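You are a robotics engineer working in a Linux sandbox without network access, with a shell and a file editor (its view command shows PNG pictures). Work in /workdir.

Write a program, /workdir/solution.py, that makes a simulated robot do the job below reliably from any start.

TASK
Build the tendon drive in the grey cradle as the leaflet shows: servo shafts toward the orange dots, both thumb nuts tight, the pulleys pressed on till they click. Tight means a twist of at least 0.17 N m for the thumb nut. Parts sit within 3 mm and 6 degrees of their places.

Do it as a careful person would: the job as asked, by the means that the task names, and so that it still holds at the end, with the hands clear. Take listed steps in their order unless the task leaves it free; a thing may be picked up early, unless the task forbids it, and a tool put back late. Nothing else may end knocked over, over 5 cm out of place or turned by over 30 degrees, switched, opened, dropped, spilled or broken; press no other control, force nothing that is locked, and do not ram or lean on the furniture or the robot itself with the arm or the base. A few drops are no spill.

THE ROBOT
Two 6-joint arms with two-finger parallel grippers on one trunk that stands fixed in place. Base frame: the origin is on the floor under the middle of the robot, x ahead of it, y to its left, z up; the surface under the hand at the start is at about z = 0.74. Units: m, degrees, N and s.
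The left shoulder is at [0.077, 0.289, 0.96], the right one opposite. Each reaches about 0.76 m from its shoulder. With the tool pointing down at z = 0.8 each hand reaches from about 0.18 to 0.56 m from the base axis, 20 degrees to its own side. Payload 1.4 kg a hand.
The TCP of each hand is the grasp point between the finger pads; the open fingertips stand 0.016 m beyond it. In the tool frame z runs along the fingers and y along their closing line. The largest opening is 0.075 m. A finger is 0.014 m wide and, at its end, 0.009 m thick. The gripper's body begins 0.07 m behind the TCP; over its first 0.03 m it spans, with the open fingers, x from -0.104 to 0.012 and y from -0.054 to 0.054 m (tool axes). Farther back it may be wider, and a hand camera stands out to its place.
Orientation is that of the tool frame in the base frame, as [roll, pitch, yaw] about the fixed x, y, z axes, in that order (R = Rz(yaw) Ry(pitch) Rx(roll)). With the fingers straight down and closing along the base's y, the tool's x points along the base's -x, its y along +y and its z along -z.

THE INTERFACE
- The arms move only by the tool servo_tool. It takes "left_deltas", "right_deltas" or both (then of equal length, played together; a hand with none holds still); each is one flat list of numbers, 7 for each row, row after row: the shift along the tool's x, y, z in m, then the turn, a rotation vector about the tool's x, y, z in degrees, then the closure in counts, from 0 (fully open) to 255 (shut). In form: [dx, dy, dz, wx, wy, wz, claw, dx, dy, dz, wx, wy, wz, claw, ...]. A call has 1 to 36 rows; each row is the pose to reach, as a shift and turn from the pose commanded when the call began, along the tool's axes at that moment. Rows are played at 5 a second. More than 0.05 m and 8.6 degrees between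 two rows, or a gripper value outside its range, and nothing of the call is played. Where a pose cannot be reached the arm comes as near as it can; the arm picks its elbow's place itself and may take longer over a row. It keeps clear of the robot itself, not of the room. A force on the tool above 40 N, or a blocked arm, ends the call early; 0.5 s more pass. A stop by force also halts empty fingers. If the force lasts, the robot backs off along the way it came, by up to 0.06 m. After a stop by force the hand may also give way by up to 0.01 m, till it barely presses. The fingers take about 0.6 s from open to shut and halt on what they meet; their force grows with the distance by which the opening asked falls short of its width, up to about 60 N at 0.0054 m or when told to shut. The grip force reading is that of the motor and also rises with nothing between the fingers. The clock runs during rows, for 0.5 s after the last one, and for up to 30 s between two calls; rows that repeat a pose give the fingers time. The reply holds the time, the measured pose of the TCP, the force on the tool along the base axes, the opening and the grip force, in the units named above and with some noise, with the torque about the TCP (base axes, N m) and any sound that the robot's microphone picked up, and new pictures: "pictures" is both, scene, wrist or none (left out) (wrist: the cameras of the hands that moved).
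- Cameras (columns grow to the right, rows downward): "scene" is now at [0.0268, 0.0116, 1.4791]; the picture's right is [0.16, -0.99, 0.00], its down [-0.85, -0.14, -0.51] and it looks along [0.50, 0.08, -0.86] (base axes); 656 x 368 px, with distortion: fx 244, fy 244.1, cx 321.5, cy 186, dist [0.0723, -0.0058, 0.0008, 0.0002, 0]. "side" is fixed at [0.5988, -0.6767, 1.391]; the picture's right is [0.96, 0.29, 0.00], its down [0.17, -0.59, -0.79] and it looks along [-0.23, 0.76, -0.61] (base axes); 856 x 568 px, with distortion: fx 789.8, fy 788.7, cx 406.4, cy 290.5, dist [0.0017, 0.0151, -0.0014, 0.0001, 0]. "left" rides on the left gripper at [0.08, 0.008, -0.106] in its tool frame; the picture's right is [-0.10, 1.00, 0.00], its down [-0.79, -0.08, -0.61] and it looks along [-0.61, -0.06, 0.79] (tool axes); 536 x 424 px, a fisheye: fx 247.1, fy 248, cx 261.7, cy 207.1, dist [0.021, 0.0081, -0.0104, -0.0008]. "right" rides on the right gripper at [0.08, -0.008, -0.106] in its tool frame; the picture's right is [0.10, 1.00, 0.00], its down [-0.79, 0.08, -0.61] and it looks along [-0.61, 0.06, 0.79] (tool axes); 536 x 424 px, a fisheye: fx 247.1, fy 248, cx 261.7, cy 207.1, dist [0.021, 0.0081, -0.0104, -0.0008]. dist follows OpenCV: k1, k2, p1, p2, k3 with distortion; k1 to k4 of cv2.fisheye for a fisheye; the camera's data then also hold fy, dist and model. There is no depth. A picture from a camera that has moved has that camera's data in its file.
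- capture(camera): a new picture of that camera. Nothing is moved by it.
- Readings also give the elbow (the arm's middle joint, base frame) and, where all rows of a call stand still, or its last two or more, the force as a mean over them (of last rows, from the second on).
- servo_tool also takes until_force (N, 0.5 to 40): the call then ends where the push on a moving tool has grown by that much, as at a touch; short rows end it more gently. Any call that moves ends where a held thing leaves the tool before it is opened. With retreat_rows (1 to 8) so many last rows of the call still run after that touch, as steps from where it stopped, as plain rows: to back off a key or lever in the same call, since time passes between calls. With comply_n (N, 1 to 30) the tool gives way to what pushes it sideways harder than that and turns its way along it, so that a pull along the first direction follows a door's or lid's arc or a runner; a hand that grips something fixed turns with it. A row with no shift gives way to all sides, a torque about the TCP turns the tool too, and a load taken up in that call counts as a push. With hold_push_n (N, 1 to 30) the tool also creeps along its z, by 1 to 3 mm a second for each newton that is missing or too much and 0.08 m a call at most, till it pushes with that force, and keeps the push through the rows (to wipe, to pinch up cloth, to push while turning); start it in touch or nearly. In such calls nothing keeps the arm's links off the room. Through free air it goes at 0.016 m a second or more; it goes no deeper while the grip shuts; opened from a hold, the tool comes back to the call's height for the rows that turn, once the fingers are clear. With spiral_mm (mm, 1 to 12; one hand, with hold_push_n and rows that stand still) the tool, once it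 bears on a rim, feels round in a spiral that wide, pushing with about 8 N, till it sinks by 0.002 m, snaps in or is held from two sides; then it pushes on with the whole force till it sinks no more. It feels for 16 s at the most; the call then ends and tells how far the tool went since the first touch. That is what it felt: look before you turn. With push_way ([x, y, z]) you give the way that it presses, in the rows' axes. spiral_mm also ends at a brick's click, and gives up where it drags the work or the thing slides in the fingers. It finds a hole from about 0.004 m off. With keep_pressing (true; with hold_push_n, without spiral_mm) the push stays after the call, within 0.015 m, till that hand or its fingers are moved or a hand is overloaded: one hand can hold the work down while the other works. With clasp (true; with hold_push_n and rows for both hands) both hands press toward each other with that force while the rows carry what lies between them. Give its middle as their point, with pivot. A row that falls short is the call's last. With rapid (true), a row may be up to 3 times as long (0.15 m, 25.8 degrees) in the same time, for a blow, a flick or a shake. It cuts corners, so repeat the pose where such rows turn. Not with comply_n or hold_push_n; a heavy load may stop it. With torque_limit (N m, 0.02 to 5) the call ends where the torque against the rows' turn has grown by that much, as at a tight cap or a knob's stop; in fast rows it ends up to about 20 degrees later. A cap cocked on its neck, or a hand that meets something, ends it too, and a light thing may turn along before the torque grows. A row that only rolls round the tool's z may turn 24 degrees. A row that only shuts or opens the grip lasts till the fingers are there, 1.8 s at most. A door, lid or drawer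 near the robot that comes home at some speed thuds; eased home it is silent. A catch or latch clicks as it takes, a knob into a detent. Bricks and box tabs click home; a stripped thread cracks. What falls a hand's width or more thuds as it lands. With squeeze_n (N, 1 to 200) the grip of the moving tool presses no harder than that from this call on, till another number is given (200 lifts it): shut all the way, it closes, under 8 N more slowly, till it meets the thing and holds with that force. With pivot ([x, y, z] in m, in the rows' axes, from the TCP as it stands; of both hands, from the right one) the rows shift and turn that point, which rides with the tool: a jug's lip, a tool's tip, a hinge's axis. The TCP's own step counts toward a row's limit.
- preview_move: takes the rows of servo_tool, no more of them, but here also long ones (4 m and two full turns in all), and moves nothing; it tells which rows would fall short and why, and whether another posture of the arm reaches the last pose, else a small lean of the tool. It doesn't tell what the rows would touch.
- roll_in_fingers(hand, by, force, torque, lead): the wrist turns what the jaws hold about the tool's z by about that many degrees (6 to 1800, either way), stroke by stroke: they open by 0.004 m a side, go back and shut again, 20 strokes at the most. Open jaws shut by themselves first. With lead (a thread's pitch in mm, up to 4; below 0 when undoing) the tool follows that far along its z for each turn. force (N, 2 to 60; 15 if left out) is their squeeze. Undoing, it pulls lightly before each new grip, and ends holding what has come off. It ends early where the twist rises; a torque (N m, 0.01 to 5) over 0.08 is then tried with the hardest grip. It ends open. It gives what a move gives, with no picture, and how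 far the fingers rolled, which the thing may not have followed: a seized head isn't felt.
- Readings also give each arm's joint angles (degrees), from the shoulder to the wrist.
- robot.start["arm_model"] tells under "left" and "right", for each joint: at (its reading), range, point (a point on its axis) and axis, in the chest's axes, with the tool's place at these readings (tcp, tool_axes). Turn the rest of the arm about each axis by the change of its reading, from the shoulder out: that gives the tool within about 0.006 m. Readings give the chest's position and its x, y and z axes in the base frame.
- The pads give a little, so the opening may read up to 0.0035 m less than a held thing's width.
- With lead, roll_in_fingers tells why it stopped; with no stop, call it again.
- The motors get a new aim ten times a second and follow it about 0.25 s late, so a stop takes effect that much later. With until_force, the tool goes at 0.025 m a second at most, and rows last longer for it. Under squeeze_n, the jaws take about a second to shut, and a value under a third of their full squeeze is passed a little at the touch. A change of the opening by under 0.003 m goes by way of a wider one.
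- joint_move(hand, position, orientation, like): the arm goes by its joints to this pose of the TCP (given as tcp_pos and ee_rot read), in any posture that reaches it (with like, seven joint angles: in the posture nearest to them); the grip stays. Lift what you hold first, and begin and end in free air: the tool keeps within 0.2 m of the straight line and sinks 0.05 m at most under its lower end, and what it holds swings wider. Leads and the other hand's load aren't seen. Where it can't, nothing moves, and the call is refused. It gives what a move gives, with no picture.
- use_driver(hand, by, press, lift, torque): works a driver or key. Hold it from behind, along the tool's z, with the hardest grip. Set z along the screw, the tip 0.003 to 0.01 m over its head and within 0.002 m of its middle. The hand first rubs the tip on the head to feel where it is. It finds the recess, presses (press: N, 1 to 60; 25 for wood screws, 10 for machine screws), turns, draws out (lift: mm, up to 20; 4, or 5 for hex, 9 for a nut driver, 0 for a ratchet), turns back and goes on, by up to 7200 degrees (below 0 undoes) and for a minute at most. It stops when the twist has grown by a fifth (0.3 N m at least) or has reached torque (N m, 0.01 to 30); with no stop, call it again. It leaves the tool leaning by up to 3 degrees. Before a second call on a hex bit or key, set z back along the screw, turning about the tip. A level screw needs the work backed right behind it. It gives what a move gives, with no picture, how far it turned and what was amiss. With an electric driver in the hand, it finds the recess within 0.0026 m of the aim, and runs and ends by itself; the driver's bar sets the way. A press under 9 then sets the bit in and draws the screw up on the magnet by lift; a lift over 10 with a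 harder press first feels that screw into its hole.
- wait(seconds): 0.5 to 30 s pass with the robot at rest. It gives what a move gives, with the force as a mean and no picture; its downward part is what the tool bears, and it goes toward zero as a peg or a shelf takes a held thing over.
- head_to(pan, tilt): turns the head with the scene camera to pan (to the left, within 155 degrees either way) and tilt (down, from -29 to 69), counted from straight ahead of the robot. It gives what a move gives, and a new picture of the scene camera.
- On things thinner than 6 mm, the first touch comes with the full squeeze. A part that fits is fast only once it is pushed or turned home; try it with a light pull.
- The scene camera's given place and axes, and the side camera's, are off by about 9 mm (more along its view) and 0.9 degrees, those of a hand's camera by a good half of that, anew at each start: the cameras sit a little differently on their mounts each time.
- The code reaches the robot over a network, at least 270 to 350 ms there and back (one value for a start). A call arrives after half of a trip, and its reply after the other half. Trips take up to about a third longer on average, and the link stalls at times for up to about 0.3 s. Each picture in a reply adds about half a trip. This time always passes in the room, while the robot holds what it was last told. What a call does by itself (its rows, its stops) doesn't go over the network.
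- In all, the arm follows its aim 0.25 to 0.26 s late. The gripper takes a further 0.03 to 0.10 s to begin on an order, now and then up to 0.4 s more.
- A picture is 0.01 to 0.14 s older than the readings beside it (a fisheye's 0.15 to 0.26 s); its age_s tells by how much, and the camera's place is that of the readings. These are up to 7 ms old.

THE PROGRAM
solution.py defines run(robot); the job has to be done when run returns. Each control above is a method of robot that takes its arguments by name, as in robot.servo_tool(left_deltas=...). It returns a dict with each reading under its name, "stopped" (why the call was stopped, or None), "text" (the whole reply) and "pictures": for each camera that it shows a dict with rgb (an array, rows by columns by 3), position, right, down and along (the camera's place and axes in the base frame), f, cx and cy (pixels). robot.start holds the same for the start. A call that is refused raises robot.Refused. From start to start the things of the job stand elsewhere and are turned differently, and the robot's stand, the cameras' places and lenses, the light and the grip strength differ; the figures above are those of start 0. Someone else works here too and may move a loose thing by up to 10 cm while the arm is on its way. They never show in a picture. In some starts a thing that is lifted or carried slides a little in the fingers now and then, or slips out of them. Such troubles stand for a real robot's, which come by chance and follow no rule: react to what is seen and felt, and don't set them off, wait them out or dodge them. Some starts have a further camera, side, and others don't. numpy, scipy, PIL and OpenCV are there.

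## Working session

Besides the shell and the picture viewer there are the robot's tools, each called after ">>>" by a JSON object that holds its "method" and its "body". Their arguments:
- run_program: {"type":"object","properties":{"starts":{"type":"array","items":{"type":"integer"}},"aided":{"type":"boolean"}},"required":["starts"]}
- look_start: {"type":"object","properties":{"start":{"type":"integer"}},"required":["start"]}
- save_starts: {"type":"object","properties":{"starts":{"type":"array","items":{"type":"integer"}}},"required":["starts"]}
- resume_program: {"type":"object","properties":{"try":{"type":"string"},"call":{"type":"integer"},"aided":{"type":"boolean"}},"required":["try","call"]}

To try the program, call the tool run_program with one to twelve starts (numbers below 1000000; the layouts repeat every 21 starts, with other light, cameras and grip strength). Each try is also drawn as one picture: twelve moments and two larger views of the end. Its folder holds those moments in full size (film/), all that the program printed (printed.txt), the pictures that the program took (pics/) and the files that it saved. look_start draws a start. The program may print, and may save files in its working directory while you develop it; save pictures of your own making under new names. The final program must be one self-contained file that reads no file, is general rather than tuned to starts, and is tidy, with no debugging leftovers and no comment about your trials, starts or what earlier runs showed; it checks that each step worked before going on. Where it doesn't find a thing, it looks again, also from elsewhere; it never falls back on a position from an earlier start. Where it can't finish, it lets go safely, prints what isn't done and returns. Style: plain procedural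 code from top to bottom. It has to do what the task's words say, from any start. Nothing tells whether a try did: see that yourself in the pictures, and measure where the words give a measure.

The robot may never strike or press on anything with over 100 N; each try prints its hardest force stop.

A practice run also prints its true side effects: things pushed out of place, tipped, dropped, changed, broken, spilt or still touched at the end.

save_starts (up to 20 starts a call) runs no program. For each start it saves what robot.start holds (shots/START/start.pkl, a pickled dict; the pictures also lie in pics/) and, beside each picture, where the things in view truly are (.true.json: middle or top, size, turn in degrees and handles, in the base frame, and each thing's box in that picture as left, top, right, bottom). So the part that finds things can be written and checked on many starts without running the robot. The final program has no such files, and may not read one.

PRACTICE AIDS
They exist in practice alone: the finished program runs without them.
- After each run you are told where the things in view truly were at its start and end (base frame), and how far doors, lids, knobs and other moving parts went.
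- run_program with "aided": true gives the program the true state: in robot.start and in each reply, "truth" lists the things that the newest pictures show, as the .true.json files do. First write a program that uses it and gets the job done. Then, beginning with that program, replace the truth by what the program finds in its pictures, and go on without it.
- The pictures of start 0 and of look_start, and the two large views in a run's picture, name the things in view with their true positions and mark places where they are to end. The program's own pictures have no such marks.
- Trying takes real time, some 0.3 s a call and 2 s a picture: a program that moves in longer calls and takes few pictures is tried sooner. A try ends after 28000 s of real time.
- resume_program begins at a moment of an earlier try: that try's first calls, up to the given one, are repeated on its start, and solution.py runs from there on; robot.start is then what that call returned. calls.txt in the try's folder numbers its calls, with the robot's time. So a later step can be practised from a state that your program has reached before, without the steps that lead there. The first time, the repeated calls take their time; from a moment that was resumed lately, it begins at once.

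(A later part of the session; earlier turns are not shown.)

```bash
cd /workdir; wc -l dev/src/*.py dev/devtail.py; cat dev/src/1_geometry.py dev/src/2_shapes.py
```

```text
  115 dev/src/1_geometry.py
  117 dev/src/2_shapes.py
  276 dev/src/3_vision.py
  159 dev/src/4_planning.py
  166 dev/src/5_arms.py
  108 dev/src/6_survey.py
  246 dev/src/7_handling.py
   71 dev/src/8_run.py
  124 dev/devtail.py
 1382 total
"""Builds the tendon drive in its cradle: three servos, the clamp plate, two thumb nuts, three pulleys.

The head camera finds the parts. The hand cameras measure them by fitting their shapes to the edges in the
picture, and the same fits of the cradle tell how far the arms' joints lie from their readings.
Lengths are in m and angles in degrees; shapes are given in mm.
"""
import itertools

import cv2
import numpy as np
from scipy.optimize import least_squares
from scipy.spatial.transform import Rotation

TABLE = 0.74
UP = np.array([0.0, 0.0, 1.0])
SIDE = {"left": 1.0, "right": -1.0}


# ---------------------------------------------------------------- poses and the arms' geometry

def rot(vector):
    return cv2.Rodrigues(np.asarray(vector, float))[0]


def rotvec(pose):
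    return Rotation.from_matrix(pose[..., :3, :3]).as_rotvec()


def frame(position=(0, 0, 0), turn=np.eye(3)):
    pose = np.eye(4)
    pose[:3, :3] = turn
    pose[:3, 3] = position
    return pose


def inv(pose):
    return np.linalg.inv(pose)


def carry(pose, points):
    return np.asarray(points) @ pose[:3, :3].T + pose[:3, 3]


def yawed(degrees):
    return rot(UP * np.radians(degrees))


def yaw_of(pose):
    return np.degrees(np.arctan2(pose[1, 0], pose[0, 0]))


def raised(pose, height):
    return frame(UP * height) @ pose


def spun(pose, point, degrees):
    """The pose turned about the upright line through a point."""
    return frame(point, yawed(degrees)) @ frame(-np.asarray(point)) @ pose


def apart(one, other):
    """The distance and the angle between two poses."""
    return np.linalg.norm(one[:3, 3] - other[:3, 3]), np.degrees(np.linalg.norm(rotvec(inv(one) @ other)))


def between(one, other, share):
    return frame(one[:3, 3] + share * (other - one)[:3, 3], one[:3, :3] @ rot(share * rotvec(inv(one) @ other)))


def tool_turn(heading, tilt, roll=0.0):
    """Fingers down, the camera behind them as seen along heading, the tips leaning ahead by tilt."""
    return yawed(heading) @ rot([np.radians(roll), 0, 0]) @ rot([0, -np.radians(tilt), 0]) @ np.diag([-1.0, 1.0, -1.0])


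def shoulder_of(hand):
    return np.array([0.06, 0.3 * SIDE[hand], 0.96])


UPPER_ARM, FOREARM, ELBOW_STRAIGHT = 0.264, 0.25224, 13.76
LOW = np.array([-100.0, -85.0, ELBOW_STRAIGHT + 7, -85.0, 12.0, -115.0])
HIGH = np.array([100.0, 115.0, 165.0, 85.5, 168.0, 115.0])


def joints_for(hand, pose):
    """The six joint angles for a tool pose, or for a stack of them; out of reach, the elbow comes out straight."""
    side, x, z = SIDE[hand], pose[..., :3, 0], pose[..., :3, 2]
    wrist = pose[..., :3, 3] - 0.044 * x - 0.1663 * z - shoulder_of(hand)
    swing = np.arctan2(wrist[..., 1], wrist[..., 0])
    out = np.stack([np.cos(swing), np.sin(swing), 0 * swing], -1)
    across = np.cross(UP, out)
    ahead = np.cross(z, across)
    ahead /= np.linalg.norm(ahead, axis=-1, keepdims=True) + 1e-12
    bend = wrist - 0.074 * np.cross(across, ahead)
    far, high = (bend * out).sum(-1) - 0.02, bend[..., 2]
    elbow = np.arccos(np.clip((far ** 2 + high ** 2 - UPPER_ARM ** 2 - FOREARM ** 2) / (2 * UPPER_ARM * FOREARM), -1, 1))
    shoulder = np.arctan2(far, high) - np.arctan2(FOREARM * np.sin(elbow), UPPER_ARM + FOREARM * np.cos(elbow))
    elbow = elbow + np.radians(ELBOW_STRAIGHT)
    pitch = np.arctan2(-ahead[..., 2], (ahead * out).sum(-1)) - shoulder - elbow + np.pi
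    lean = np.pi / 2 + side * np.arcsin(np.clip((z * across).sum(-1), -1, 1))
    roll = side * np.arctan2((np.cross(ahead, x) * z).sum(-1), -(ahead * x).sum(-1))
    return np.degrees(np.stack([-side * swing, shoulder, elbow, pitch, lean, roll], -1))


def pose_at(hand, joints):
    side = SIDE[hand]
    swing, shoulder, elbow, pitch, lean, roll = np.radians(joints)
    out = np.array([np.cos(swing), -side * np.sin(swing), 0.0])
    across = np.array([-out[1], out[0], 0.0])
    fore, level = shoulder + elbow - np.radians(ELBOW_STRAIGHT), shoulder + elbow + pitch - np.pi
    bend = 0.02 * out + UPPER_ARM * (np.sin(shoulder) * out + np.cos(shoulder) * UP) + FOREARM * (np.sin(fore) * out + np.cos(fore) * UP)
    ahead, down = np.cos(level) * out - np.sin(level) * UP, -np.sin(level) * out - np.cos(level) * UP
    z = np.sin(lean) * down - side * np.cos(lean) * across
    x = side * np.sin(roll) * np.cross(z, ahead) - np.cos(roll) * ahead
    return frame(shoulder_of(hand) + bend + 0.074 * down + 0.044 * x + 0.1663 * z, np.column_stack([x, np.cross(z, x), z]))


# ---------------------------------------------------------------- the things' shapes

WOOD, GREY, ORANGE, WHITE, BLACK, BRASS, STEEL = range(7)
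TINTS = np.array([[[165, 120, 70], [165, 120, 70]], [[50, 53, 53], [113, 118, 116]], [[95, 35, 8], [205, 105, 42]],
                  [[120, 115, 100], [220, 220, 212]], [[28, 26, 23], [42, 42, 41]], [[110, 65, 12], [200, 175, 75]],
                  [[130, 130, 128], [190, 190, 188]]], float)  # for each paint: upright faces, level faces


def box(x, y, z, paint=BLACK, holes=(), corner=0.0):
    """A box between the given bounds; edges are left out within `corner` of its upright edges."""
    return {"lo": np.array([min(x), min(y), z[0]]) / 1e3, "hi": np.array([max(x), max(y), z[1]]) / 1e3,
            "round": False, "paint": paint, "holes": holes, "corner": corner / 1e3}


def rod(x, y, radius, z, paint=BLACK, holes=()):
    return dict(box((x - radius, x + radius), (y - radius, y + radius), z, paint, holes), round=True)


POCKETS = ((1, -38), (-1, 0), (1, 38))  # for each pocket: the end that has the dots, and its place along the cradle
STUDS = (-85, 85)
SHAPES = {
    "cradle": [box((-45.7, 45.7), (-99.6, 99.6), (1.1, 6.1), GREY),
               box((-30.9, 30.9), (-59.7, 59.7), (6.1, 23.8), GREY, [box((-20.8, 20.8), (y - 10.7, y + 10.7), (6, 40)) for _, y in POCKETS], 3),
               *[box((-20.8, 20.8), (y - 10.7, y + 10.7), (6, 6.5)) for _, y in POCKETS],
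               *[box((-11.7, 11.7), (99.6 * end, 121.8 * end), (0.8, 4.2), GREY) for end in (-1, 1)],
               *[rod(0, y, 7.7, (6.1, 42), GREY) for y in STUDS], *[rod(0, y, 2.2, (42, 59.3), STEEL) for y in STUDS],
               *[rod(38.4 * end, y, 5.6, (6.1, 6.4), ORANGE) for end, y in POCKETS],
               *[rod(26.3 * end, y, 3.05, (23.8, 24.1), ORANGE) for end, y in POCKETS]],
    "servo": [box((-19.5, 19.5), (-9.7, 9.7), (1.2, 37.2)), box((-27, 27), (-9.1, 9.1), (27.8, 29.7)),
              rod(10, 0, 5.8, (37.2, 43)), rod(10, 0, 2.4, (43, 49.4), BRASS)],
    "plate": [box((-23.4, 23.4), (-98.3, 98.3), (0.5, 5), WHITE,
                  [rod(10 * end, y, 7, (-1, 9)) for end, y in POCKETS] + [rod(0, y, 2.95, (-1, 9)) for y in STUDS], 7)],
    "rest": [box((-29.7, 29.7), (57.6 * end, 66.5 * end), (1.1, 14.2)) for end in (-1, 1)],
    "nut": [rod(0, 0, 12.2, (3.3, 13.3), BRASS, [rod(0, 0, 3, (-1, 20))])],
    "pulley": [rod(0, 0, 14.05, (1.4, 14.05), ORANGE), rod(0, 0, 2.9, (13.9, 14.1), STEEL)],
}
ROUND, SMALL = ("nut", "pulley"), ("nut", "pulley", "servo")
REST_HEIGHT = 0.0145
PLACES = {  # where the parts belong, in the cradle's frame and in the leaflet's order
    "servo": [frame([0, y / 1e3, 0.006], yawed(90 - 90 * end)) for end, y in POCKETS],
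    "plate": [frame([0, 0, 0.0428])],
    "nut": [frame([0, y / 1e3, 0.0475]) for y in STUDS],
    "pulley": [frame([0.01 * end, y / 1e3, 0.049]) for end, y in POCKETS]}


def thing_at(kind, pose):
    return {"kind": kind, "pose": pose}


def span(shape, eye, rays):
    """Where the rays enter and leave a shape, and the axes of the faces that they cross there."""
    a, b = (shape["lo"] - eye) / rays, (shape["hi"] - eye) / rays
    near, far = np.minimum(a, b), np.maximum(a, b)
    if shape["round"]:
        off = eye[:2] - (shape["lo"][:2] + shape["hi"][:2]) / 2
        flat, toward = (rays[:, :2] ** 2).sum(1), rays[:, :2] @ off
        square = toward ** 2 - flat * (off @ off - (shape["hi"][0] - shape["lo"][0]) ** 2 / 4)
        root = np.sqrt(np.maximum(square, 0))
        near[:, :2] = ((-toward - root) / flat)[:, None]
        far[:, :2] = np.where(square > 0, (root - toward) / flat, -1.0)[:, None]
    return near.max(1), far.min(1), near.argmax(1), far.argmin(1)


BOUNDS = {kind: {"lo": np.min([shape["lo"] for shape in shapes], 0), "hi": np.max([shape["hi"] for shape in shapes], 0), "round": False}
          for kind, shapes in SHAPES.items()}


def cast(things, eye, rays):
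    """The depth and the tint's number of what each ray meets first; the table lies behind all."""
    depth, tint = np.full(len(rays), 9.0), np.full(len(rays), 2 * WOOD)
    for thing in things:
        pose = thing["pose"]
        origin, ways = (eye - pose[:3, 3]) @ pose[:3, :3], rays @ pose[:3, :3] + 1e-12
        enter, leave, _, _ = span(BOUNDS[thing["kind"]], origin, ways)
        some = np.flatnonzero((enter < leave) & (leave > 0))
        for shape in SHAPES[thing["kind"]] if len(some) else ():
            enter, leave, axis, _ = span(shape, origin, ways[some])
            for hole in shape["holes"]:
                begin, end, _, wall = span(hole, origin, ways[some])
                through = (begin <= enter) & (enter < end)
                enter, axis = np.where(through, end, enter), np.where(through, wall, axis)
            hit = (enter < leave) & (enter > 0) & (enter < depth[some])
            depth[some[hit]], tint[some[hit]] = enter[hit], 2 * shape["paint"] + (axis[hit] == np.abs(pose[2, :3]).argmax())
    return depth, tint


def outline(shapes, eye, step):
    """Points on the shapes' edges and on their outlines as seen from eye, with the edges' directions."""
    points, ways, lines = [], [], []
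    for solid in shapes:
        for shape in (solid, *solid["holes"]):
            lo, hi = shape["lo"], shape["hi"]
            levels = max(lo[2], solid["lo"][2]), min(hi[2], solid["hi"][2])
            if shape["round"]:
                middle, radius = (lo + hi) / 2, (hi[0] - lo[0]) / 2
                angles = np.linspace(0, 2 * np.pi, max(10, int(2 * np.pi * radius / step)), endpoint=False)
                for z in levels if levels[1] - levels[0] > 0.0006 else levels[1:]:
                    points.append(np.column_stack([middle[0] + radius * np.cos(angles), middle[1] + radius * np.sin(angles), 0 * angles + z]))
                    ways.append(np.column_stack([-np.sin(angles), np.cos(angles), 0 * angles]))
                off = eye[:2] - middle[:2]
                spread = np.arccos(min(1.0, radius / (np.linalg.norm(off) + 1e-9)))
                posts = [middle[:2] + radius * np.array([np.cos(a), np.sin(a)]) for a in np.arctan2(off[1], off[0]) + np.array([-spread, spread])]
            else:
                posts = [(lo[0], lo[1]), (hi[0], lo[1]), (hi[0], hi[1]), (lo[0], hi[1])]
                lines += [((*posts[k - 1], z), (*posts[k], z), shape["corner"] + 0.0005) for z in levels for k in range(4)]
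            if shape is solid and shape["corner"] < 0.001:
                lines += [((*post, levels[0]), (*post, levels[1]), 0.0003) for post in posts]
    for begin, end, margin in lines:
        way = np.subtract(end, begin)
        length = np.linalg.norm(way)
        count = int((length - 2 * margin) / step)
        if count > 0:
            points.append(begin + (margin + (np.arange(count)[:, None] + 0.5) / count * (length - 2 * margin)) * way / length)
            ways.append(np.tile(way / length, (count, 1)))
    return np.vstack(points), np.vstack(ways)
```

```bash
cd /workdir; cat dev/src/3_vision.py
```

```text
# ---------------------------------------------------------------- pictures

FINGER_OUTLINE = np.array([[8.7, 20.8, -49.8], [8.2, 15.2, -35], [8.2, 9, -20.1], [7.5, 6.6, -12.2], [7.8, 4, 1.7], [7.6, 2, 13.7], [6, 1, 16],
                           [5.2, -0.1, 15.4], [-3.7, -0.2, 14.9], [-15.3, -0.5, 0.7], [-31.6, 0.4, -18.7], [-48.4, 1.6, -36.5]]) / 1e3


def contrast_table():
    """For each pair of tints, the mix of red, green and blue that rises by one from the first to the second and heeds shade
    little. A fourth number lets any change of colour count at the top of brass, which mirrors what is over it."""
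    tints = TINTS.reshape(-1, 3)
    table = np.zeros((len(tints), len(tints), 4))
    for (a, one), (b, other) in itertools.product(enumerate(tints), repeat=2):
        if np.linalg.norm(other - one) > 50:
            mix = np.linalg.solve(300 * np.eye(3) + 0.06 * (np.outer(one, one) + np.outer(other, other)), other - one)
            table[a, b] = *mix / (mix @ (other - one)), 0.007 * (2 * BRASS + 1 in (a, b))
    return table


CONTRAST = contrast_table()


def view_of(picture):
    """A picture with its colours balanced on the wood of the table, each pixel's paint, the lens and the camera's pose."""
    rgb = picture["rgb"].astype(np.float32)
    red, green, blue = rgb.transpose(2, 0, 1)
    wood = (red > 1.15 * green) & (red < 1.75 * green) & (green > 1.2 * blue) & (red > 70)
    if wood.sum() > 500:
        rgb *= TINTS[WOOD, 1] / np.median(rgb[wood], 0)
    red, green, blue = cv2.GaussianBlur(rgb, (0, 0), 0.7).transpose(2, 0, 1)
    total = red + green + blue + 15
    warm, ruddy = (red - blue) / total, (red + blue - 2 * green) / total
    paint = np.select([(warm > 0.3) & (ruddy > np.interp(total, (230, 370), (0.09, 0.0))),
                       (warm > 0.07) & (ruddy < -0.08) | (warm > 0.34) & (total > 100) & (total < 300),
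                       total < 190, (warm < 0.13) & (total > 500), warm < 0.13], [ORANGE, BRASS, BLACK, WHITE, GREY], WOOD)
    clear = np.zeros(paint.shape, np.uint8)
    clear[4:-4, 4:-4] = 1
    if picture["model"] == "fisheye":
        rows, columns = np.indices(paint.shape)
        clear[np.hypot(columns - picture["cx"], rows - picture["cy"]) > 1.04 * picture["f"]] = 0
    axes = Rotation.from_matrix(np.column_stack([picture["right"], picture["down"], picture["along"]])).as_matrix()
    return {"rgb": rgb, "paint": paint.astype(np.uint8), "clear": clear, "pose": frame(picture["position"], axes),
            "lens": {key: picture[key] for key in ("f", "fy", "cx", "cy", "dist", "model")}}


def project(view, points):
    """The pixels of points."""
    lens, k = view["lens"], view["lens"]["dist"]
    x, y, z = np.moveaxis((points - view["pose"][:3, 3]) @ view["pose"][:3, :3], -1, 0)
    if lens["model"] == "fisheye":
        off = np.hypot(x, y) + 1e-12
        angle = np.arctan2(off, z)
        square = np.minimum(angle * angle, 1.7)
        scale = angle * (1 + square * (k[0] + square * (k[1] + square * (k[2] + square * k[3])))) / off
        u, v = x * scale, y * scale
    else:
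        x, y = x / np.maximum(z, 0.01), y / np.maximum(z, 0.01)
        square = np.minimum(x * x + y * y, 4.0)
        scale = 1 + square * (k[0] + square * (k[1] + square * k[4]))
        u = x * scale + 2 * k[2] * x * y + k[3] * (square + 2 * x * x)
        v = y * scale + k[2] * (square + 2 * y * y) + 2 * k[3] * x * y
    return np.stack([lens["f"] * u + lens["cx"], lens["fy"] * v + lens["cy"]], -1)


def pixels_at(image, spots):
    """What an image holds at the nearest pixels; zero outside it."""
    column, row = np.moveaxis(np.rint(spots).astype(int), -1, 0)
    inside = (row >= 0) & (row < image.shape[0]) & (column >= 0) & (column < image.shape[1])
    return image[row * inside, column * inside] * inside


def hide_fingers(view, mount, gap):
    """Marks the pixels that the camera's own gripper covers."""
    one = np.vstack([[[9, 28, -62], [9, 27, -52]], FINGER_OUTLINE * 1e3]) / 1e3 + [0, gap / 2, 0]
    rim = project(dict(view, pose=mount), np.vstack([one, one[::-1] * [1, -1, 1]]))
    rows = view["clear"].shape[0]
    cover = cv2.fillPoly(np.zeros_like(view["clear"]), [np.rint(np.vstack([rim, [rim[-1, 0], rows], [rim[0, 0], rows]])).astype(np.int32)], 1)
    view["clear"] = view["clear"] * (1 - cv2.dilate(cover, np.ones((7, 7), np.uint8)))


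# ---------------------------------------------------------------- fitting shapes to a picture

def edges_of(view, thing, others, pixels=3.0):
    """The edges of a thing that the camera should see: their points on the thing, normals in the picture, colour mixes and weights."""
    eye, pose, f = view["pose"][:3, 3], thing["pose"], view["lens"]["f"]
    own_eye = carry(inv(pose), eye)
    own, ways = outline(SHAPES[thing["kind"]], own_eye, pixels * np.linalg.norm(own_eye) / f)
    keep = pixels_at(view["clear"], project(view, carry(pose, own))) > 0
    own, points, ways = own[keep], carry(pose, own[keep]), ways[keep] @ pose[:3, :3].T
    spot, reach = project(view, points), np.linalg.norm(points - eye, axis=1)
    rays = (points - eye) / reach[:, None]
    aside = np.cross(rays, ways)
    slant = np.linalg.norm(aside, axis=1)
    aside /= slant[:, None] + 1e-9
    along = project(view, points + 1e-4 * ways) - spot
    normal = along[:, ::-1] * [1, -1] / (np.linalg.norm(along, axis=1)[:, None] + 1e-12)
    normal *= np.sign(((project(view, points + 1e-4 * aside) - spot) * normal).sum(1))[:, None]
    fan = np.concatenate([rays + aside * k / f for k in (0, -0.4, 0.4, -2.5, 2.5)])
    depth, tint = (found.reshape(5, -1) for found in cast([thing] + [other for other in others if other is not thing], eye, fan))
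    mix = CONTRAST[tint[1], tint[2]]
    weight = np.where((tint[1] == tint[3]) & (tint[2] == tint[4]), 1.0, 0.3) * np.where(tint[1] // 2 == tint[2] // 2, 0.6, 1.0)
    keep = (depth[0] > reach - 0.0006) & (slant > 0.25) & (depth[1:3].min(0) < reach + 0.004) & mix.any(1)
    return own[keep], normal[keep], mix[keep], weight[keep]


def find_edges(view, spot, normal, mix, radius):
    """How far along its normal each edge really lies, in pixels, and how clear it is there, from 0 to 1."""
    steps = np.arange(-radius - 1.5, radius + 1.6, 0.5)
    profile = 0
    for slide in (-1.0, 0.0, 1.0):
        at = (spot + slide * normal[:, ::-1] * [1, -1])[:, None] + steps[:, None] * normal[:, None]
        profile = profile + cv2.remap(view["rgb"], at.astype(np.float32), None, cv2.INTER_LINEAR, borderMode=cv2.BORDER_REPLICATE) / 3
    change = (profile[:, 4:] + profile[:, 3:-1] - profile[:, 1:-3] - profile[:, :-4]) / 2
    rise = np.maximum(np.einsum("nkc,nc->nk", change, mix[:, :3]), np.linalg.norm(change, axis=2) * mix[:, 3:])
    left, middle, right, steps = rise[:, :-2], rise[:, 1:-1], rise[:, 2:], steps[3:-3]
    peaks = np.where((middle >= left) & (middle > right) & (middle > 0), middle, 0)
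    best = np.arange(len(spot)), (np.minimum(peaks, 0.5) * np.exp(-0.8 * (steps / radius) ** 2)).argmax(1)
    between_steps = np.clip((right[best] - left[best]) / (2 * middle[best] - left[best] - right[best] + 1e-9), -1, 1)
    return steps[best[1]] + 0.25 * between_steps, np.clip(peaks[best] / 0.22, 0, 1) ** 2


def slopes(view, points, normal, about):
    """How each edge moves along its normal in the picture as its point is shifted along and turned round the axes of a frame."""
    spot = project(view, points)
    pull = np.column_stack([((project(view, points + 1e-5 * axis) - spot) * normal).sum(1) / 1e-5 for axis in about[:3, :3].T])
    return np.hstack([pull, np.cross(carry(inv(about), points), pull)])


def fit(views, thing, others, about, spread, radii=(5, 3, 2, 2)):
    """Moves a thing till its edges lie on those in the pictures. It is expected to stay within `spread` (three shifts
    in mm, three turns) along the axes of the frame `about`. Gives the thing as found, with the share of edges met."""
    stiffness = np.diag(1 / np.concatenate([np.array(spread[:3]) / 1e3, np.radians(spread[3:])]) ** 2)
    step, found, others = np.zeros(6), dict(thing, share=0.0), [other for other in others if other is not thing]
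    for radius in radii:
        rows = []
        for view in views:
            own, normal, mix, weight = edges_of(view, found, others)
            points = carry(found["pose"], own)
            if len(points) >= 6:
                slope, sight = slopes(view, points, normal, about), (points.mean(0) - view["pose"][:3, 3]) @ about[:3, :3]
                if thing["kind"] in SMALL:  # its size in the picture doesn't tell how far off it is
                    slope[:, :3] -= np.outer(slope[:, :3] @ sight, sight) / (sight @ sight)
                rows.append((*find_edges(view, project(view, points), normal, mix, radius), weight, slope))
        if not rows:
            return dict(thing, share=0.0)
        (off, clarity, weight, slope), change = map(np.concatenate, zip(*rows)), np.zeros(6)
        for _ in range(5):
            trust = min(2, 50 * len(rows) / weight.sum()) * weight * clarity / (1 + (3 * (off - slope @ change) / radius) ** 2)
            change = np.linalg.solve(slope.T @ (slope * trust[:, None]) + stiffness, slope.T @ (trust * off) - stiffness @ step)
        step = step + change
        found = dict(thing, pose=about @ frame(step[:3], rot(step[3:])) @ inv(about) @ thing["pose"],
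                     share=(weight * clarity * (np.abs(off - slope @ change) < 1.0)).sum() / weight.sum())
    return found


def search(view, thing, others, reach, yaws, blur):
    """Slides and turns a thing about the table; gives the pose where its edges answer the picture best."""
    if blur not in view:
        view[blur] = np.gradient(cv2.GaussianBlur(view["rgb"], (0, 0), blur), axis=(1, 0))
    step = blur * np.linalg.norm(thing["pose"][:3, 3] - view["pose"][:3, 3]) / view["lens"]["f"]
    steps = np.arange(-int(reach / step), int(reach / step) + 1) * step
    shifts = np.array([(x, y, 0) for x in steps for y in steps if np.hypot(x, y) <= reach])
    others, best = [other for other in others if other is not thing], (-9.0, thing["pose"])
    for yaw in yaws:
        pose = spun(thing["pose"], thing["pose"][:3, 3], yaw)
        own, normal, mix, weight = edges_of(view, dict(thing, pose=pose), others, 2 * blur)
        if len(own) > 3:
            at = project(view, carry(pose, own)[:, None] + shifts).astype(np.float32)
            rise = sum(np.einsum("nkc,nc->nk", cv2.remap(slope, at, None, cv2.INTER_LINEAR), mix[:, :3] * normal[:, [k]]) for k, slope in enumerate(view[blur]))
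            score = weight @ np.clip(2.5 * blur * rise, -0.1, 0.6) / weight.sum()
            if score.max() > best[0]:
                best = score.max(), frame(shifts[score.argmax()]) @ pose
    return best[1]


def find_mount(mount, views):
    """Where a hand's camera sits on its tool, from the outline of the fingers in its pictures."""
    counts = np.maximum(2, np.linalg.norm(np.diff(FINGER_OUTLINE, axis=0), axis=1) // 0.0015).astype(int)
    ways = np.repeat(np.diff(FINGER_OUTLINE, axis=0), counts, 0)
    outer = np.repeat(FINGER_OUTLINE[:-1], counts, 0) + ways * np.concatenate([(np.arange(n) + 0.5) / n for n in counts])[:, None]
    stiffness, step = np.diag(1 / np.array([0.003, 0.003, 0.005, 0.005, 0.005, 0.005]) ** 2), np.zeros(6)
    for radius in (25, 20, 12, 8, 5, 4, 3, 2, 2):
        matrix, pull = stiffness.copy(), -stiffness @ step
        for view, side in itertools.product(views, (-1, 1)):
            view = dict(view, pose=mount @ frame(step[:3], rot(step[3:])))
            points = (outer + [0, view["gap"] / 2, 0]) * [1, side, 1]
            spot = project(view, points)
            along = project(view, points + 1e-3 * ways * [1, side, 1]) - spot
            normal = along[:, ::-1] * [-side, side] / np.linalg.norm(along, axis=1)[:, None]
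            off, clarity = find_edges(view, spot, normal, np.tile(CONTRAST[2 * BLACK, 2 * WOOD], (len(spot), 1)), radius)
            slope, trust = -slopes(view, points, normal, view["pose"]), 0.3 * clarity / (1 + (3 * off / radius) ** 2)
            matrix += slope.T @ (slope * trust[:, None])
            pull += slope.T @ (trust * off)
        step = step + np.linalg.solve(matrix, pull)
    return mount @ frame(step[:3], rot(step[3:]))


# ---------------------------------------------------------------- finding things

STEP = 0.004
GRID = np.stack(np.meshgrid(np.arange(0.16, 0.92, STEP), np.arange(-0.6, 0.64, STEP), [TABLE], indexing="ij"), -1)[:, :, 0]
LOOKS = {  # paints, half the footprint along x and y, the height at which it is taken, the height of the foot, headings to try
    "cradle": ((GREY, BLACK), (0.045, 0.1), 0.012, 0.0, 12), "plate": ((WHITE,), (0.023, 0.098), 0.019, REST_HEIGHT, 18),
    "servo": ((BLACK, GREY), (0.022, 0.014), 0.022, 0.0, 6), "nut": ((BRASS, WHITE), (0.012, 0.012), 0.009, 0.0, 1),
    "pulley": ((ORANGE,), (0.013, 0.013), 0.009, 0.0, 1)}
ON_TABLE = (25, 25, 0.05, 0.01, 0.01, 15)
ON_TABLE_NEARBY = (15, 15, 1.2, 0.3, 0.3, 10)


def covered(view, things, points):
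    """Whether one of the things lies in the line of sight to each point."""
    rays = points.reshape(-1, 3) - view["pose"][:3, 3]
    return (cast(things, view["pose"][:3, 3], rays)[0] < 9).reshape(points.shape[:-1])


def likely_places(view, kind, known, count, bare):
    """Poses on the table where a patch of the kind's paint and size lies on bare wood."""
    paints, half, height, foot, headings = LOOKS[kind]
    points = GRID + UP * height
    spots = project(view, points)
    clear = (pixels_at(view["clear"], spots) > 0) & ~covered(view, known, points)
    paint = pixels_at(view["paint"], spots)
    own, foreign = (np.isin(paint, paints) & clear).astype(np.float32), ((paint != WOOD) & clear).astype(np.float32)
    radius = int((np.hypot(*half) + 0.04) / STEP)
    window = np.moveaxis(np.mgrid[-radius:radius + 1, -radius:radius + 1], 0, -1) * STEP
    yaws, answers = np.arange(headings) * 180 / headings, []
    for yaw in yaws:
        beyond = (np.abs(window @ yawed(yaw)[:2, :2]) - half).max(-1)
        inside, around = (beyond < 0).astype(np.float32), ((beyond > 0.01) & (beyond < 0.03)).astype(np.float32)
        seen = cv2.filter2D(clear.astype(np.float32), -1, around) + 0.1 * around.sum()
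        answers.append(cv2.filter2D(own, -1, inside / inside.sum()) - 1.2 * cv2.filter2D(foreign, -1, around) / seen)
    answer, poses = np.max(answers, 0) * bare, []
    while len(poses) < count and answer.max() > 0.15:
        cell = np.unravel_index(answer.argmax(), answer.shape)
        poses.append(frame(GRID[cell] + UP * foot, yawed(yaws[np.argmax([each[cell] for each in answers])])))
        answer[np.linalg.norm(GRID - GRID[cell], axis=-1) < 1.3 * max(half)] = 0
    return poses


def faces_forward(view, thing):
    """Tells a thing from its half turn by the shaft, the holes or the dots; above zero if it lies as given."""
    marks, mix = {"servo": ([[10, 0, z] for z in (46, 48, 49.4)], (0.5, 0.5, -1)),
                  "plate": ([[10 * end, y, 4.5] for end, y in POCKETS], (0, 0, -1)),
                  "cradle": ([[38.4 * end, y, 6] for end, y in POCKETS] + [[26.3 * end, y, 24] for end, y in POCKETS], (1, 0, -1))}[thing["kind"]]
    spots = project(view, carry(thing["pose"], np.array([marks, np.multiply(marks, [-1, -1, 1])]) / 1e3))
    level = cv2.remap(view["rgb"], spots.astype(np.float32), None, cv2.INTER_LINEAR) @ mix
    return ((level[0] - level[1]) * pixels_at(view["clear"], spots).min(0)).mean()


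def locate(view, thing, others, reach, turn, spread=ON_TABLE):
    """Looks for a thing within reach and turn of its pose. Gives it as found, with the share of its edges that were met."""
    size = np.linalg.norm(BOUNDS[thing["kind"]]["hi"][:2])
    pixel = np.linalg.norm(thing["pose"][:3, 3] - view["pose"][:3, 3]) / view["lens"]["f"]
    blur = 1.0 if pixel > 0.002 else 2.0 if size < 0.05 else 3.0
    steps = 0 if thing["kind"] in ROUND else int(np.ceil(turn / min(12, np.degrees(3 * blur * pixel / size))))
    others = [other for other in others if other is not thing]
    found = dict(thing, pose=search(view, thing, others, reach, np.linspace(-turn, turn, 2 * steps + 1) * (steps > 0), blur))
    return fit([view], found, others, found["pose"], spread, (4 * blur, 3 * blur, 2 * blur, 3, 2, 2))


def recognize(view, thing, others, reach, spread):
    """Like locate, for a thing of which it isn't known which end is which."""
    found = locate(view, thing, others, reach, 90 if thing["kind"] == "servo" else 10, spread)
    if thing["kind"] not in ROUND and faces_forward(view, found) < 0:
        found["pose"] = found["pose"] @ frame(turn=yawed(180))
    return locate(view, found, [other for other in others if other is not thing], 0.0, 0, spread)


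def find(view, kind, known, count, bare=1.0, spread=ON_TABLE):
    """The things of a kind that a picture shows on the bare table besides the known ones, the clearest first."""
    found = [recognize(view, thing_at(kind, pose), known, 0.016, spread) for pose in likely_places(view, kind, known, count + 2, bare)]
    kept = []
    for thing in sorted(found, key=lambda thing: -thing["share"]):
        if all(apart(thing["pose"], other["pose"])[0] > 0.018 for other in kept):
            kept.append(thing)
    return kept[:count]
```

```bash
cd /workdir; cat dev/src/4_planning.py
```

```text
# ---------------------------------------------------------------- choosing grasps

def gripper_points():
    """Points on the gripper in mm: x, y, z, and how far each moves with the opening."""
    points = []
    for z in range(16, -45, -4):
        front, thick = np.interp(-z, (-16, -1, 19, 36, 45), (-6, -16, -32, -49, -62)), np.interp(-z, (-16, 12, 35, 50), (8, 9, 16, 22))
        points += itertools.product(np.linspace(front, 7.5, int(-front / 7) + 3), (0, thick), [z])
    points += itertools.product(np.linspace(-100, 8, 8), (0, 12, 25), [-45])
    fingers = [(x, y * side, z, side / 2) for x, y, z in points for side in (-1, 1)]
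    body = itertools.product(np.linspace(-104, 12, 6), np.linspace(-54, 54, 6), [-70], [0])
    camera = [(x, y, z, 0) for x, z in ((70, -113), (80, -106), (90, -98), (98, -108), (105, -118)) for y in range(-21, 22, 7)]
    return np.array([*fingers, *body, *camera], float)


GRIPPER = gripper_points()
MARGINS, CRAMPED = (2, 4, 7, 12, 20), (np.inf, 9, 5, 2.5, 1, 0)  # room beside the gripper in mm; the cost by how many of these it has
HOVER, LOOSE = 0.055, 0.007
STAND_FRONT, STAND_TOP = 0.185, 0.885  # the robot's own stand
STROKE_COST = 600  # for a nut, this over the length of its strokes
SPINS = np.array([frame(turn=yawed(angle)) for angle in range(0, 360, 10)])


def gripper_at(poses, gap):
    """The gripper's points for a tool pose, or for a stack of them."""
    points = GRIPPER[:, :3] / 1e3 + np.outer(GRIPPER[:, 3], [0, gap, 0])
    return points @ np.swapaxes(poses[..., :3, :3], -1, -2) + poses[..., None, :3, 3]


def grasp_at(heading, tilt, place, lowest, roll=0.0):
    """The tool's pose on a thing, with the pads at a place and their lowest corner at a height."""
    turn = tool_turn(heading, tilt, roll)
    return frame([*(place - 0.008 * turn[:2, 2]), lowest - 0.016 * turn[2, 2] + 0.007 * abs(turn[2, 0])], turn)


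def grasps_for(kind):
    """For each way to hold a part: the tool's pose on it, the width there, the opening to come with, the cost,
    and whether the part can be fitted so or only be brought nearer."""
    if kind == "servo":
        rows = [(grasp_at(heading, tilt, (0, 0), 0.0215), 0.0196, 0.034, tilt / 12, tilt <= 35) for heading in (0, 180) for tilt in range(0, 56, 5)]
        rows += [(grasp_at(heading, tilt, (0, 0), 0.0215), 0.054, 0.068, 3 + tilt / 12, False) for heading in (90, 270) for tilt in range(0, 56, 5)]
        rows += [(grasp_at(90 - 90 * end + skew, 55, (-0.012 * end, 0), 0.0215), 0.0196, 0.04, 9, False) for end in (-1, 1) for skew in (-14, 0, 14)]
    elif kind == "plate":
        rows = [(grasp_at(heading, tilt, (0, along / 1e3), lowest, roll), 0.0468, 0.06, tilt ** 2 / 500 + abs(along) / 10 + abs(roll) / 2 + (lowest > 0), True)
                for heading in (-90, 90) for tilt in range(-20, 51, 10) for along in range(-40, 41, 10)
                for lowest, roll in ((-0.004, 0), (0.0001, 0), (-0.005, 4), (-0.005, -4), (-0.0055, 8), (-0.0055, -8), (-0.006, 12), (-0.006, -12))]
    else:
        width, lowest = 2 * BOUNDS[kind]["hi"][0], 0.003 if kind == "nut" else 0.002
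        rows = [(grasp_at(0, tilt, (0, 0), lowest), width, width + 0.014, tilt / 8, tilt <= 30) for tilt in range(0, 51, 5)]
        rows += [(grasp_at(0, tilt, (-0.001, 0), (tilt - 49) / 1e3), width, width + 0.014, tilt - 44, False) for tilt in (52, 54, 56)]
    return dict(zip(("pose", "width", "gap", "cost", "fits"), map(np.array, zip(*rows))))


GRASPS = {kind: grasps_for(kind) for kind in ("servo", "plate", "nut", "pulley")}


def cells_of(points):
    return ((points[..., :2] - GRID[0, 0, :2] + STEP / 2) * 1e3)[..., ::-1]


def reliefs_of(ground, things):
    """Maps of the height of all that stands on the table, a pixel to a mm, each widened by one of the margins."""
    heights = cv2.resize(ground, None, fx=STEP * 1e3, fy=STEP * 1e3, interpolation=cv2.INTER_NEAREST)
    solids = [carry(thing["pose"], outline([shape], np.ones(3), 0.002)[0]) for thing in things for shape in SHAPES[thing["kind"]]]
    for points in sorted(solids, key=lambda points: points[:, 2].max()):
        cv2.fillConvexPoly(heights, cv2.convexHull(np.rint(cells_of(points)).astype(np.int32)), points[:, 2].max() - TABLE + 0.002)
    reliefs = []
    for growth in np.diff((0, *MARGINS)):
        heights = cv2.dilate(heights, cv2.getStructuringElement(cv2.MORPH_ELLIPSE, (2 * growth + 1, 2 * growth + 1)))
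        reliefs.append(heights)
    return reliefs


def room_in_joints(arm, poses):
    """By how many degrees the joint nearest to its limit stays within it."""
    joints = joints_for(arm["hand"], poses)
    return np.minimum(joints - np.maximum(LOW, LOW + arm["offsets"]), HIGH + arm["offsets"] - joints).min(-1)


def costs_at(arm, poses, gaps, reliefs, hover=HOVER):
    """How ill the tool comes down to each of a stack of poses; infinite where it can't."""
    room = np.minimum(room_in_joints(arm, poses), room_in_joints(arm, raised(poses, hover)))
    costs = np.where(room > 0, 3 / (1 + np.abs(room) / 4), np.inf)
    gaps = np.broadcast_to(gaps, costs.shape)
    for gap in np.unique(gaps):
        some = (room > 0) & (gaps == gap)
        points = gripper_at(poses[some], gap)
        cells = cells_of(points)
        heights = np.where((points[..., 0] < STAND_FRONT) & (points[..., 2] < STAND_TOP), 0, points[..., 2] - TABLE)
        costs[some] += np.take(CRAMPED, sum((heights > pixels_at(relief, cells)).all(-1) for relief in reliefs))
    return costs


def grasp_costs(arm, kind, pose, gaps, reliefs, hover=HOVER):
    """The costs of all grasps of a part at a pose, by grasp and by spin; only round parts have more than one spin."""
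    spins = SPINS if kind in ROUND else SPINS[:1]
    return costs_at(arm, pose @ spins @ GRASPS[kind]["pose"][:, None], gaps[:, None], reliefs, hover)


def longest_stroke(costs):
    """The spin at which the longest clockwise run of possible spins begins, and its length in degrees."""
    runs = [np.argmax(np.isinf(np.roll(costs[::-1], first + 1))) for first in range(len(costs))]
    return int(np.argmax(runs)), 10 * (max(runs) - 1)


def fitting_costs(arm, kind, pose, reliefs):
    """Like grasp_costs, for putting a part in its place in the cradle; a nut needs room for long strokes."""
    costs = grasp_costs(arm, kind, pose, GRASPS[kind]["width"] + LOOSE, reliefs, 0.04) + np.where(GRASPS[kind]["fits"], 0, np.inf)[:, None]
    for row in costs if kind == "nut" else ():
        first, length = longest_stroke(np.where(row < 8, row, np.inf))
        row[:] = np.inf
        row[first] = STROKE_COST / length if length >= 40 else np.inf
    return costs


def best_move(arm, thing, picking, goal, placing):
    """The cheapest grasp to take a thing to a goal with, given the costs at both ends."""
    grasps = GRASPS[thing["kind"]]
    totals = picking.min(1) + placing.min(1) + grasps["cost"]
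    best = totals.argmin()
    return {"arm": arm, "thing": thing, "cost": totals[best], "width": grasps["width"][best], "gap": grasps["gap"][best], "grasp": grasps["pose"][best],
            "spin": SPINS[picking[best].argmin()], "goal": goal @ SPINS[placing[best].argmin()], "place": None, "ease": placing[best].min()}


def free_spots(job, kind, reliefs):
    """Poses for a part on the bare table, clear of all else; the nearer to the cradle and the robot, the earlier."""
    spots = GRID[::8, ::8].reshape(-1, 3)
    spots = spots[np.argsort(np.linalg.norm(spots - job["built"][0]["pose"][:3, 3] + [0.1, 0, 0], axis=1))][:400]
    poses = np.array([frame(spot) for spot in spots])[:, None] @ SPINS[::36 if kind in ROUND else 3]
    footprint = np.stack(np.meshgrid(*np.linspace(BOUNDS[kind]["lo"], BOUNDS[kind]["hi"], 12).T[:2], 0), -1).reshape(-1, 3)
    return poses[~pixels_at(reliefs[-1], cells_of(footprint @ np.swapaxes(poses[..., :3, :3], -1, -2) + poses[..., None, :3, 3])).any(-1)]


def plan_move(job, kind, places, things):
    """The best next move: one of the things, all of a kind, to one of the places, or to a spot from which it can get there."""
    arms, cradle = job["arms"], job["built"][0]["pose"]
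    reliefs = reliefs_of(job["ground"], job["built"] + job["loose"])
    ends = [(arm, number, cradle @ place, fitting_costs(arm, kind, cradle @ place, reliefs)) for arm in arms for number, place in places.items()]

    def direct_move(thing, picking):
        return min((dict(best_move(arm, thing, picking[arm["hand"]], goal, placing), place=number)
                    for arm, number, goal, placing in ends), key=lambda move: move["cost"])

    def picking_at(pose, reliefs):
        return {arm["hand"]: grasp_costs(arm, kind, pose, GRASPS[kind]["gap"], reliefs) for arm in arms}

    starts = [(thing, picking_at(thing["pose"], reliefs_of(job["ground"], job["built"] + [other for other in job["loose"] if other is not thing])))
              for thing in things]
    best = min((direct_move(thing, picking) for thing, picking in starts), key=lambda move: move["cost"])
    spots = free_spots(job, kind, reliefs)[:600] if best["cost"] > 13 else []
    for pose in spots[::11 if len(spots) > 400 else 5 if len(spots) > 200 else 1]:
        there = picking_at(pose, reliefs)
        onward = direct_move(thing_at(kind, pose), there)["cost"] + 6
        for (thing, picking), arm in itertools.product(starts, arms):
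            move = best_move(arm, thing, picking[arm["hand"]], pose, there[arm["hand"]])
            best = min(best, dict(move, cost=move["cost"] / 2 + onward), key=lambda move: move["cost"])
    return best
```

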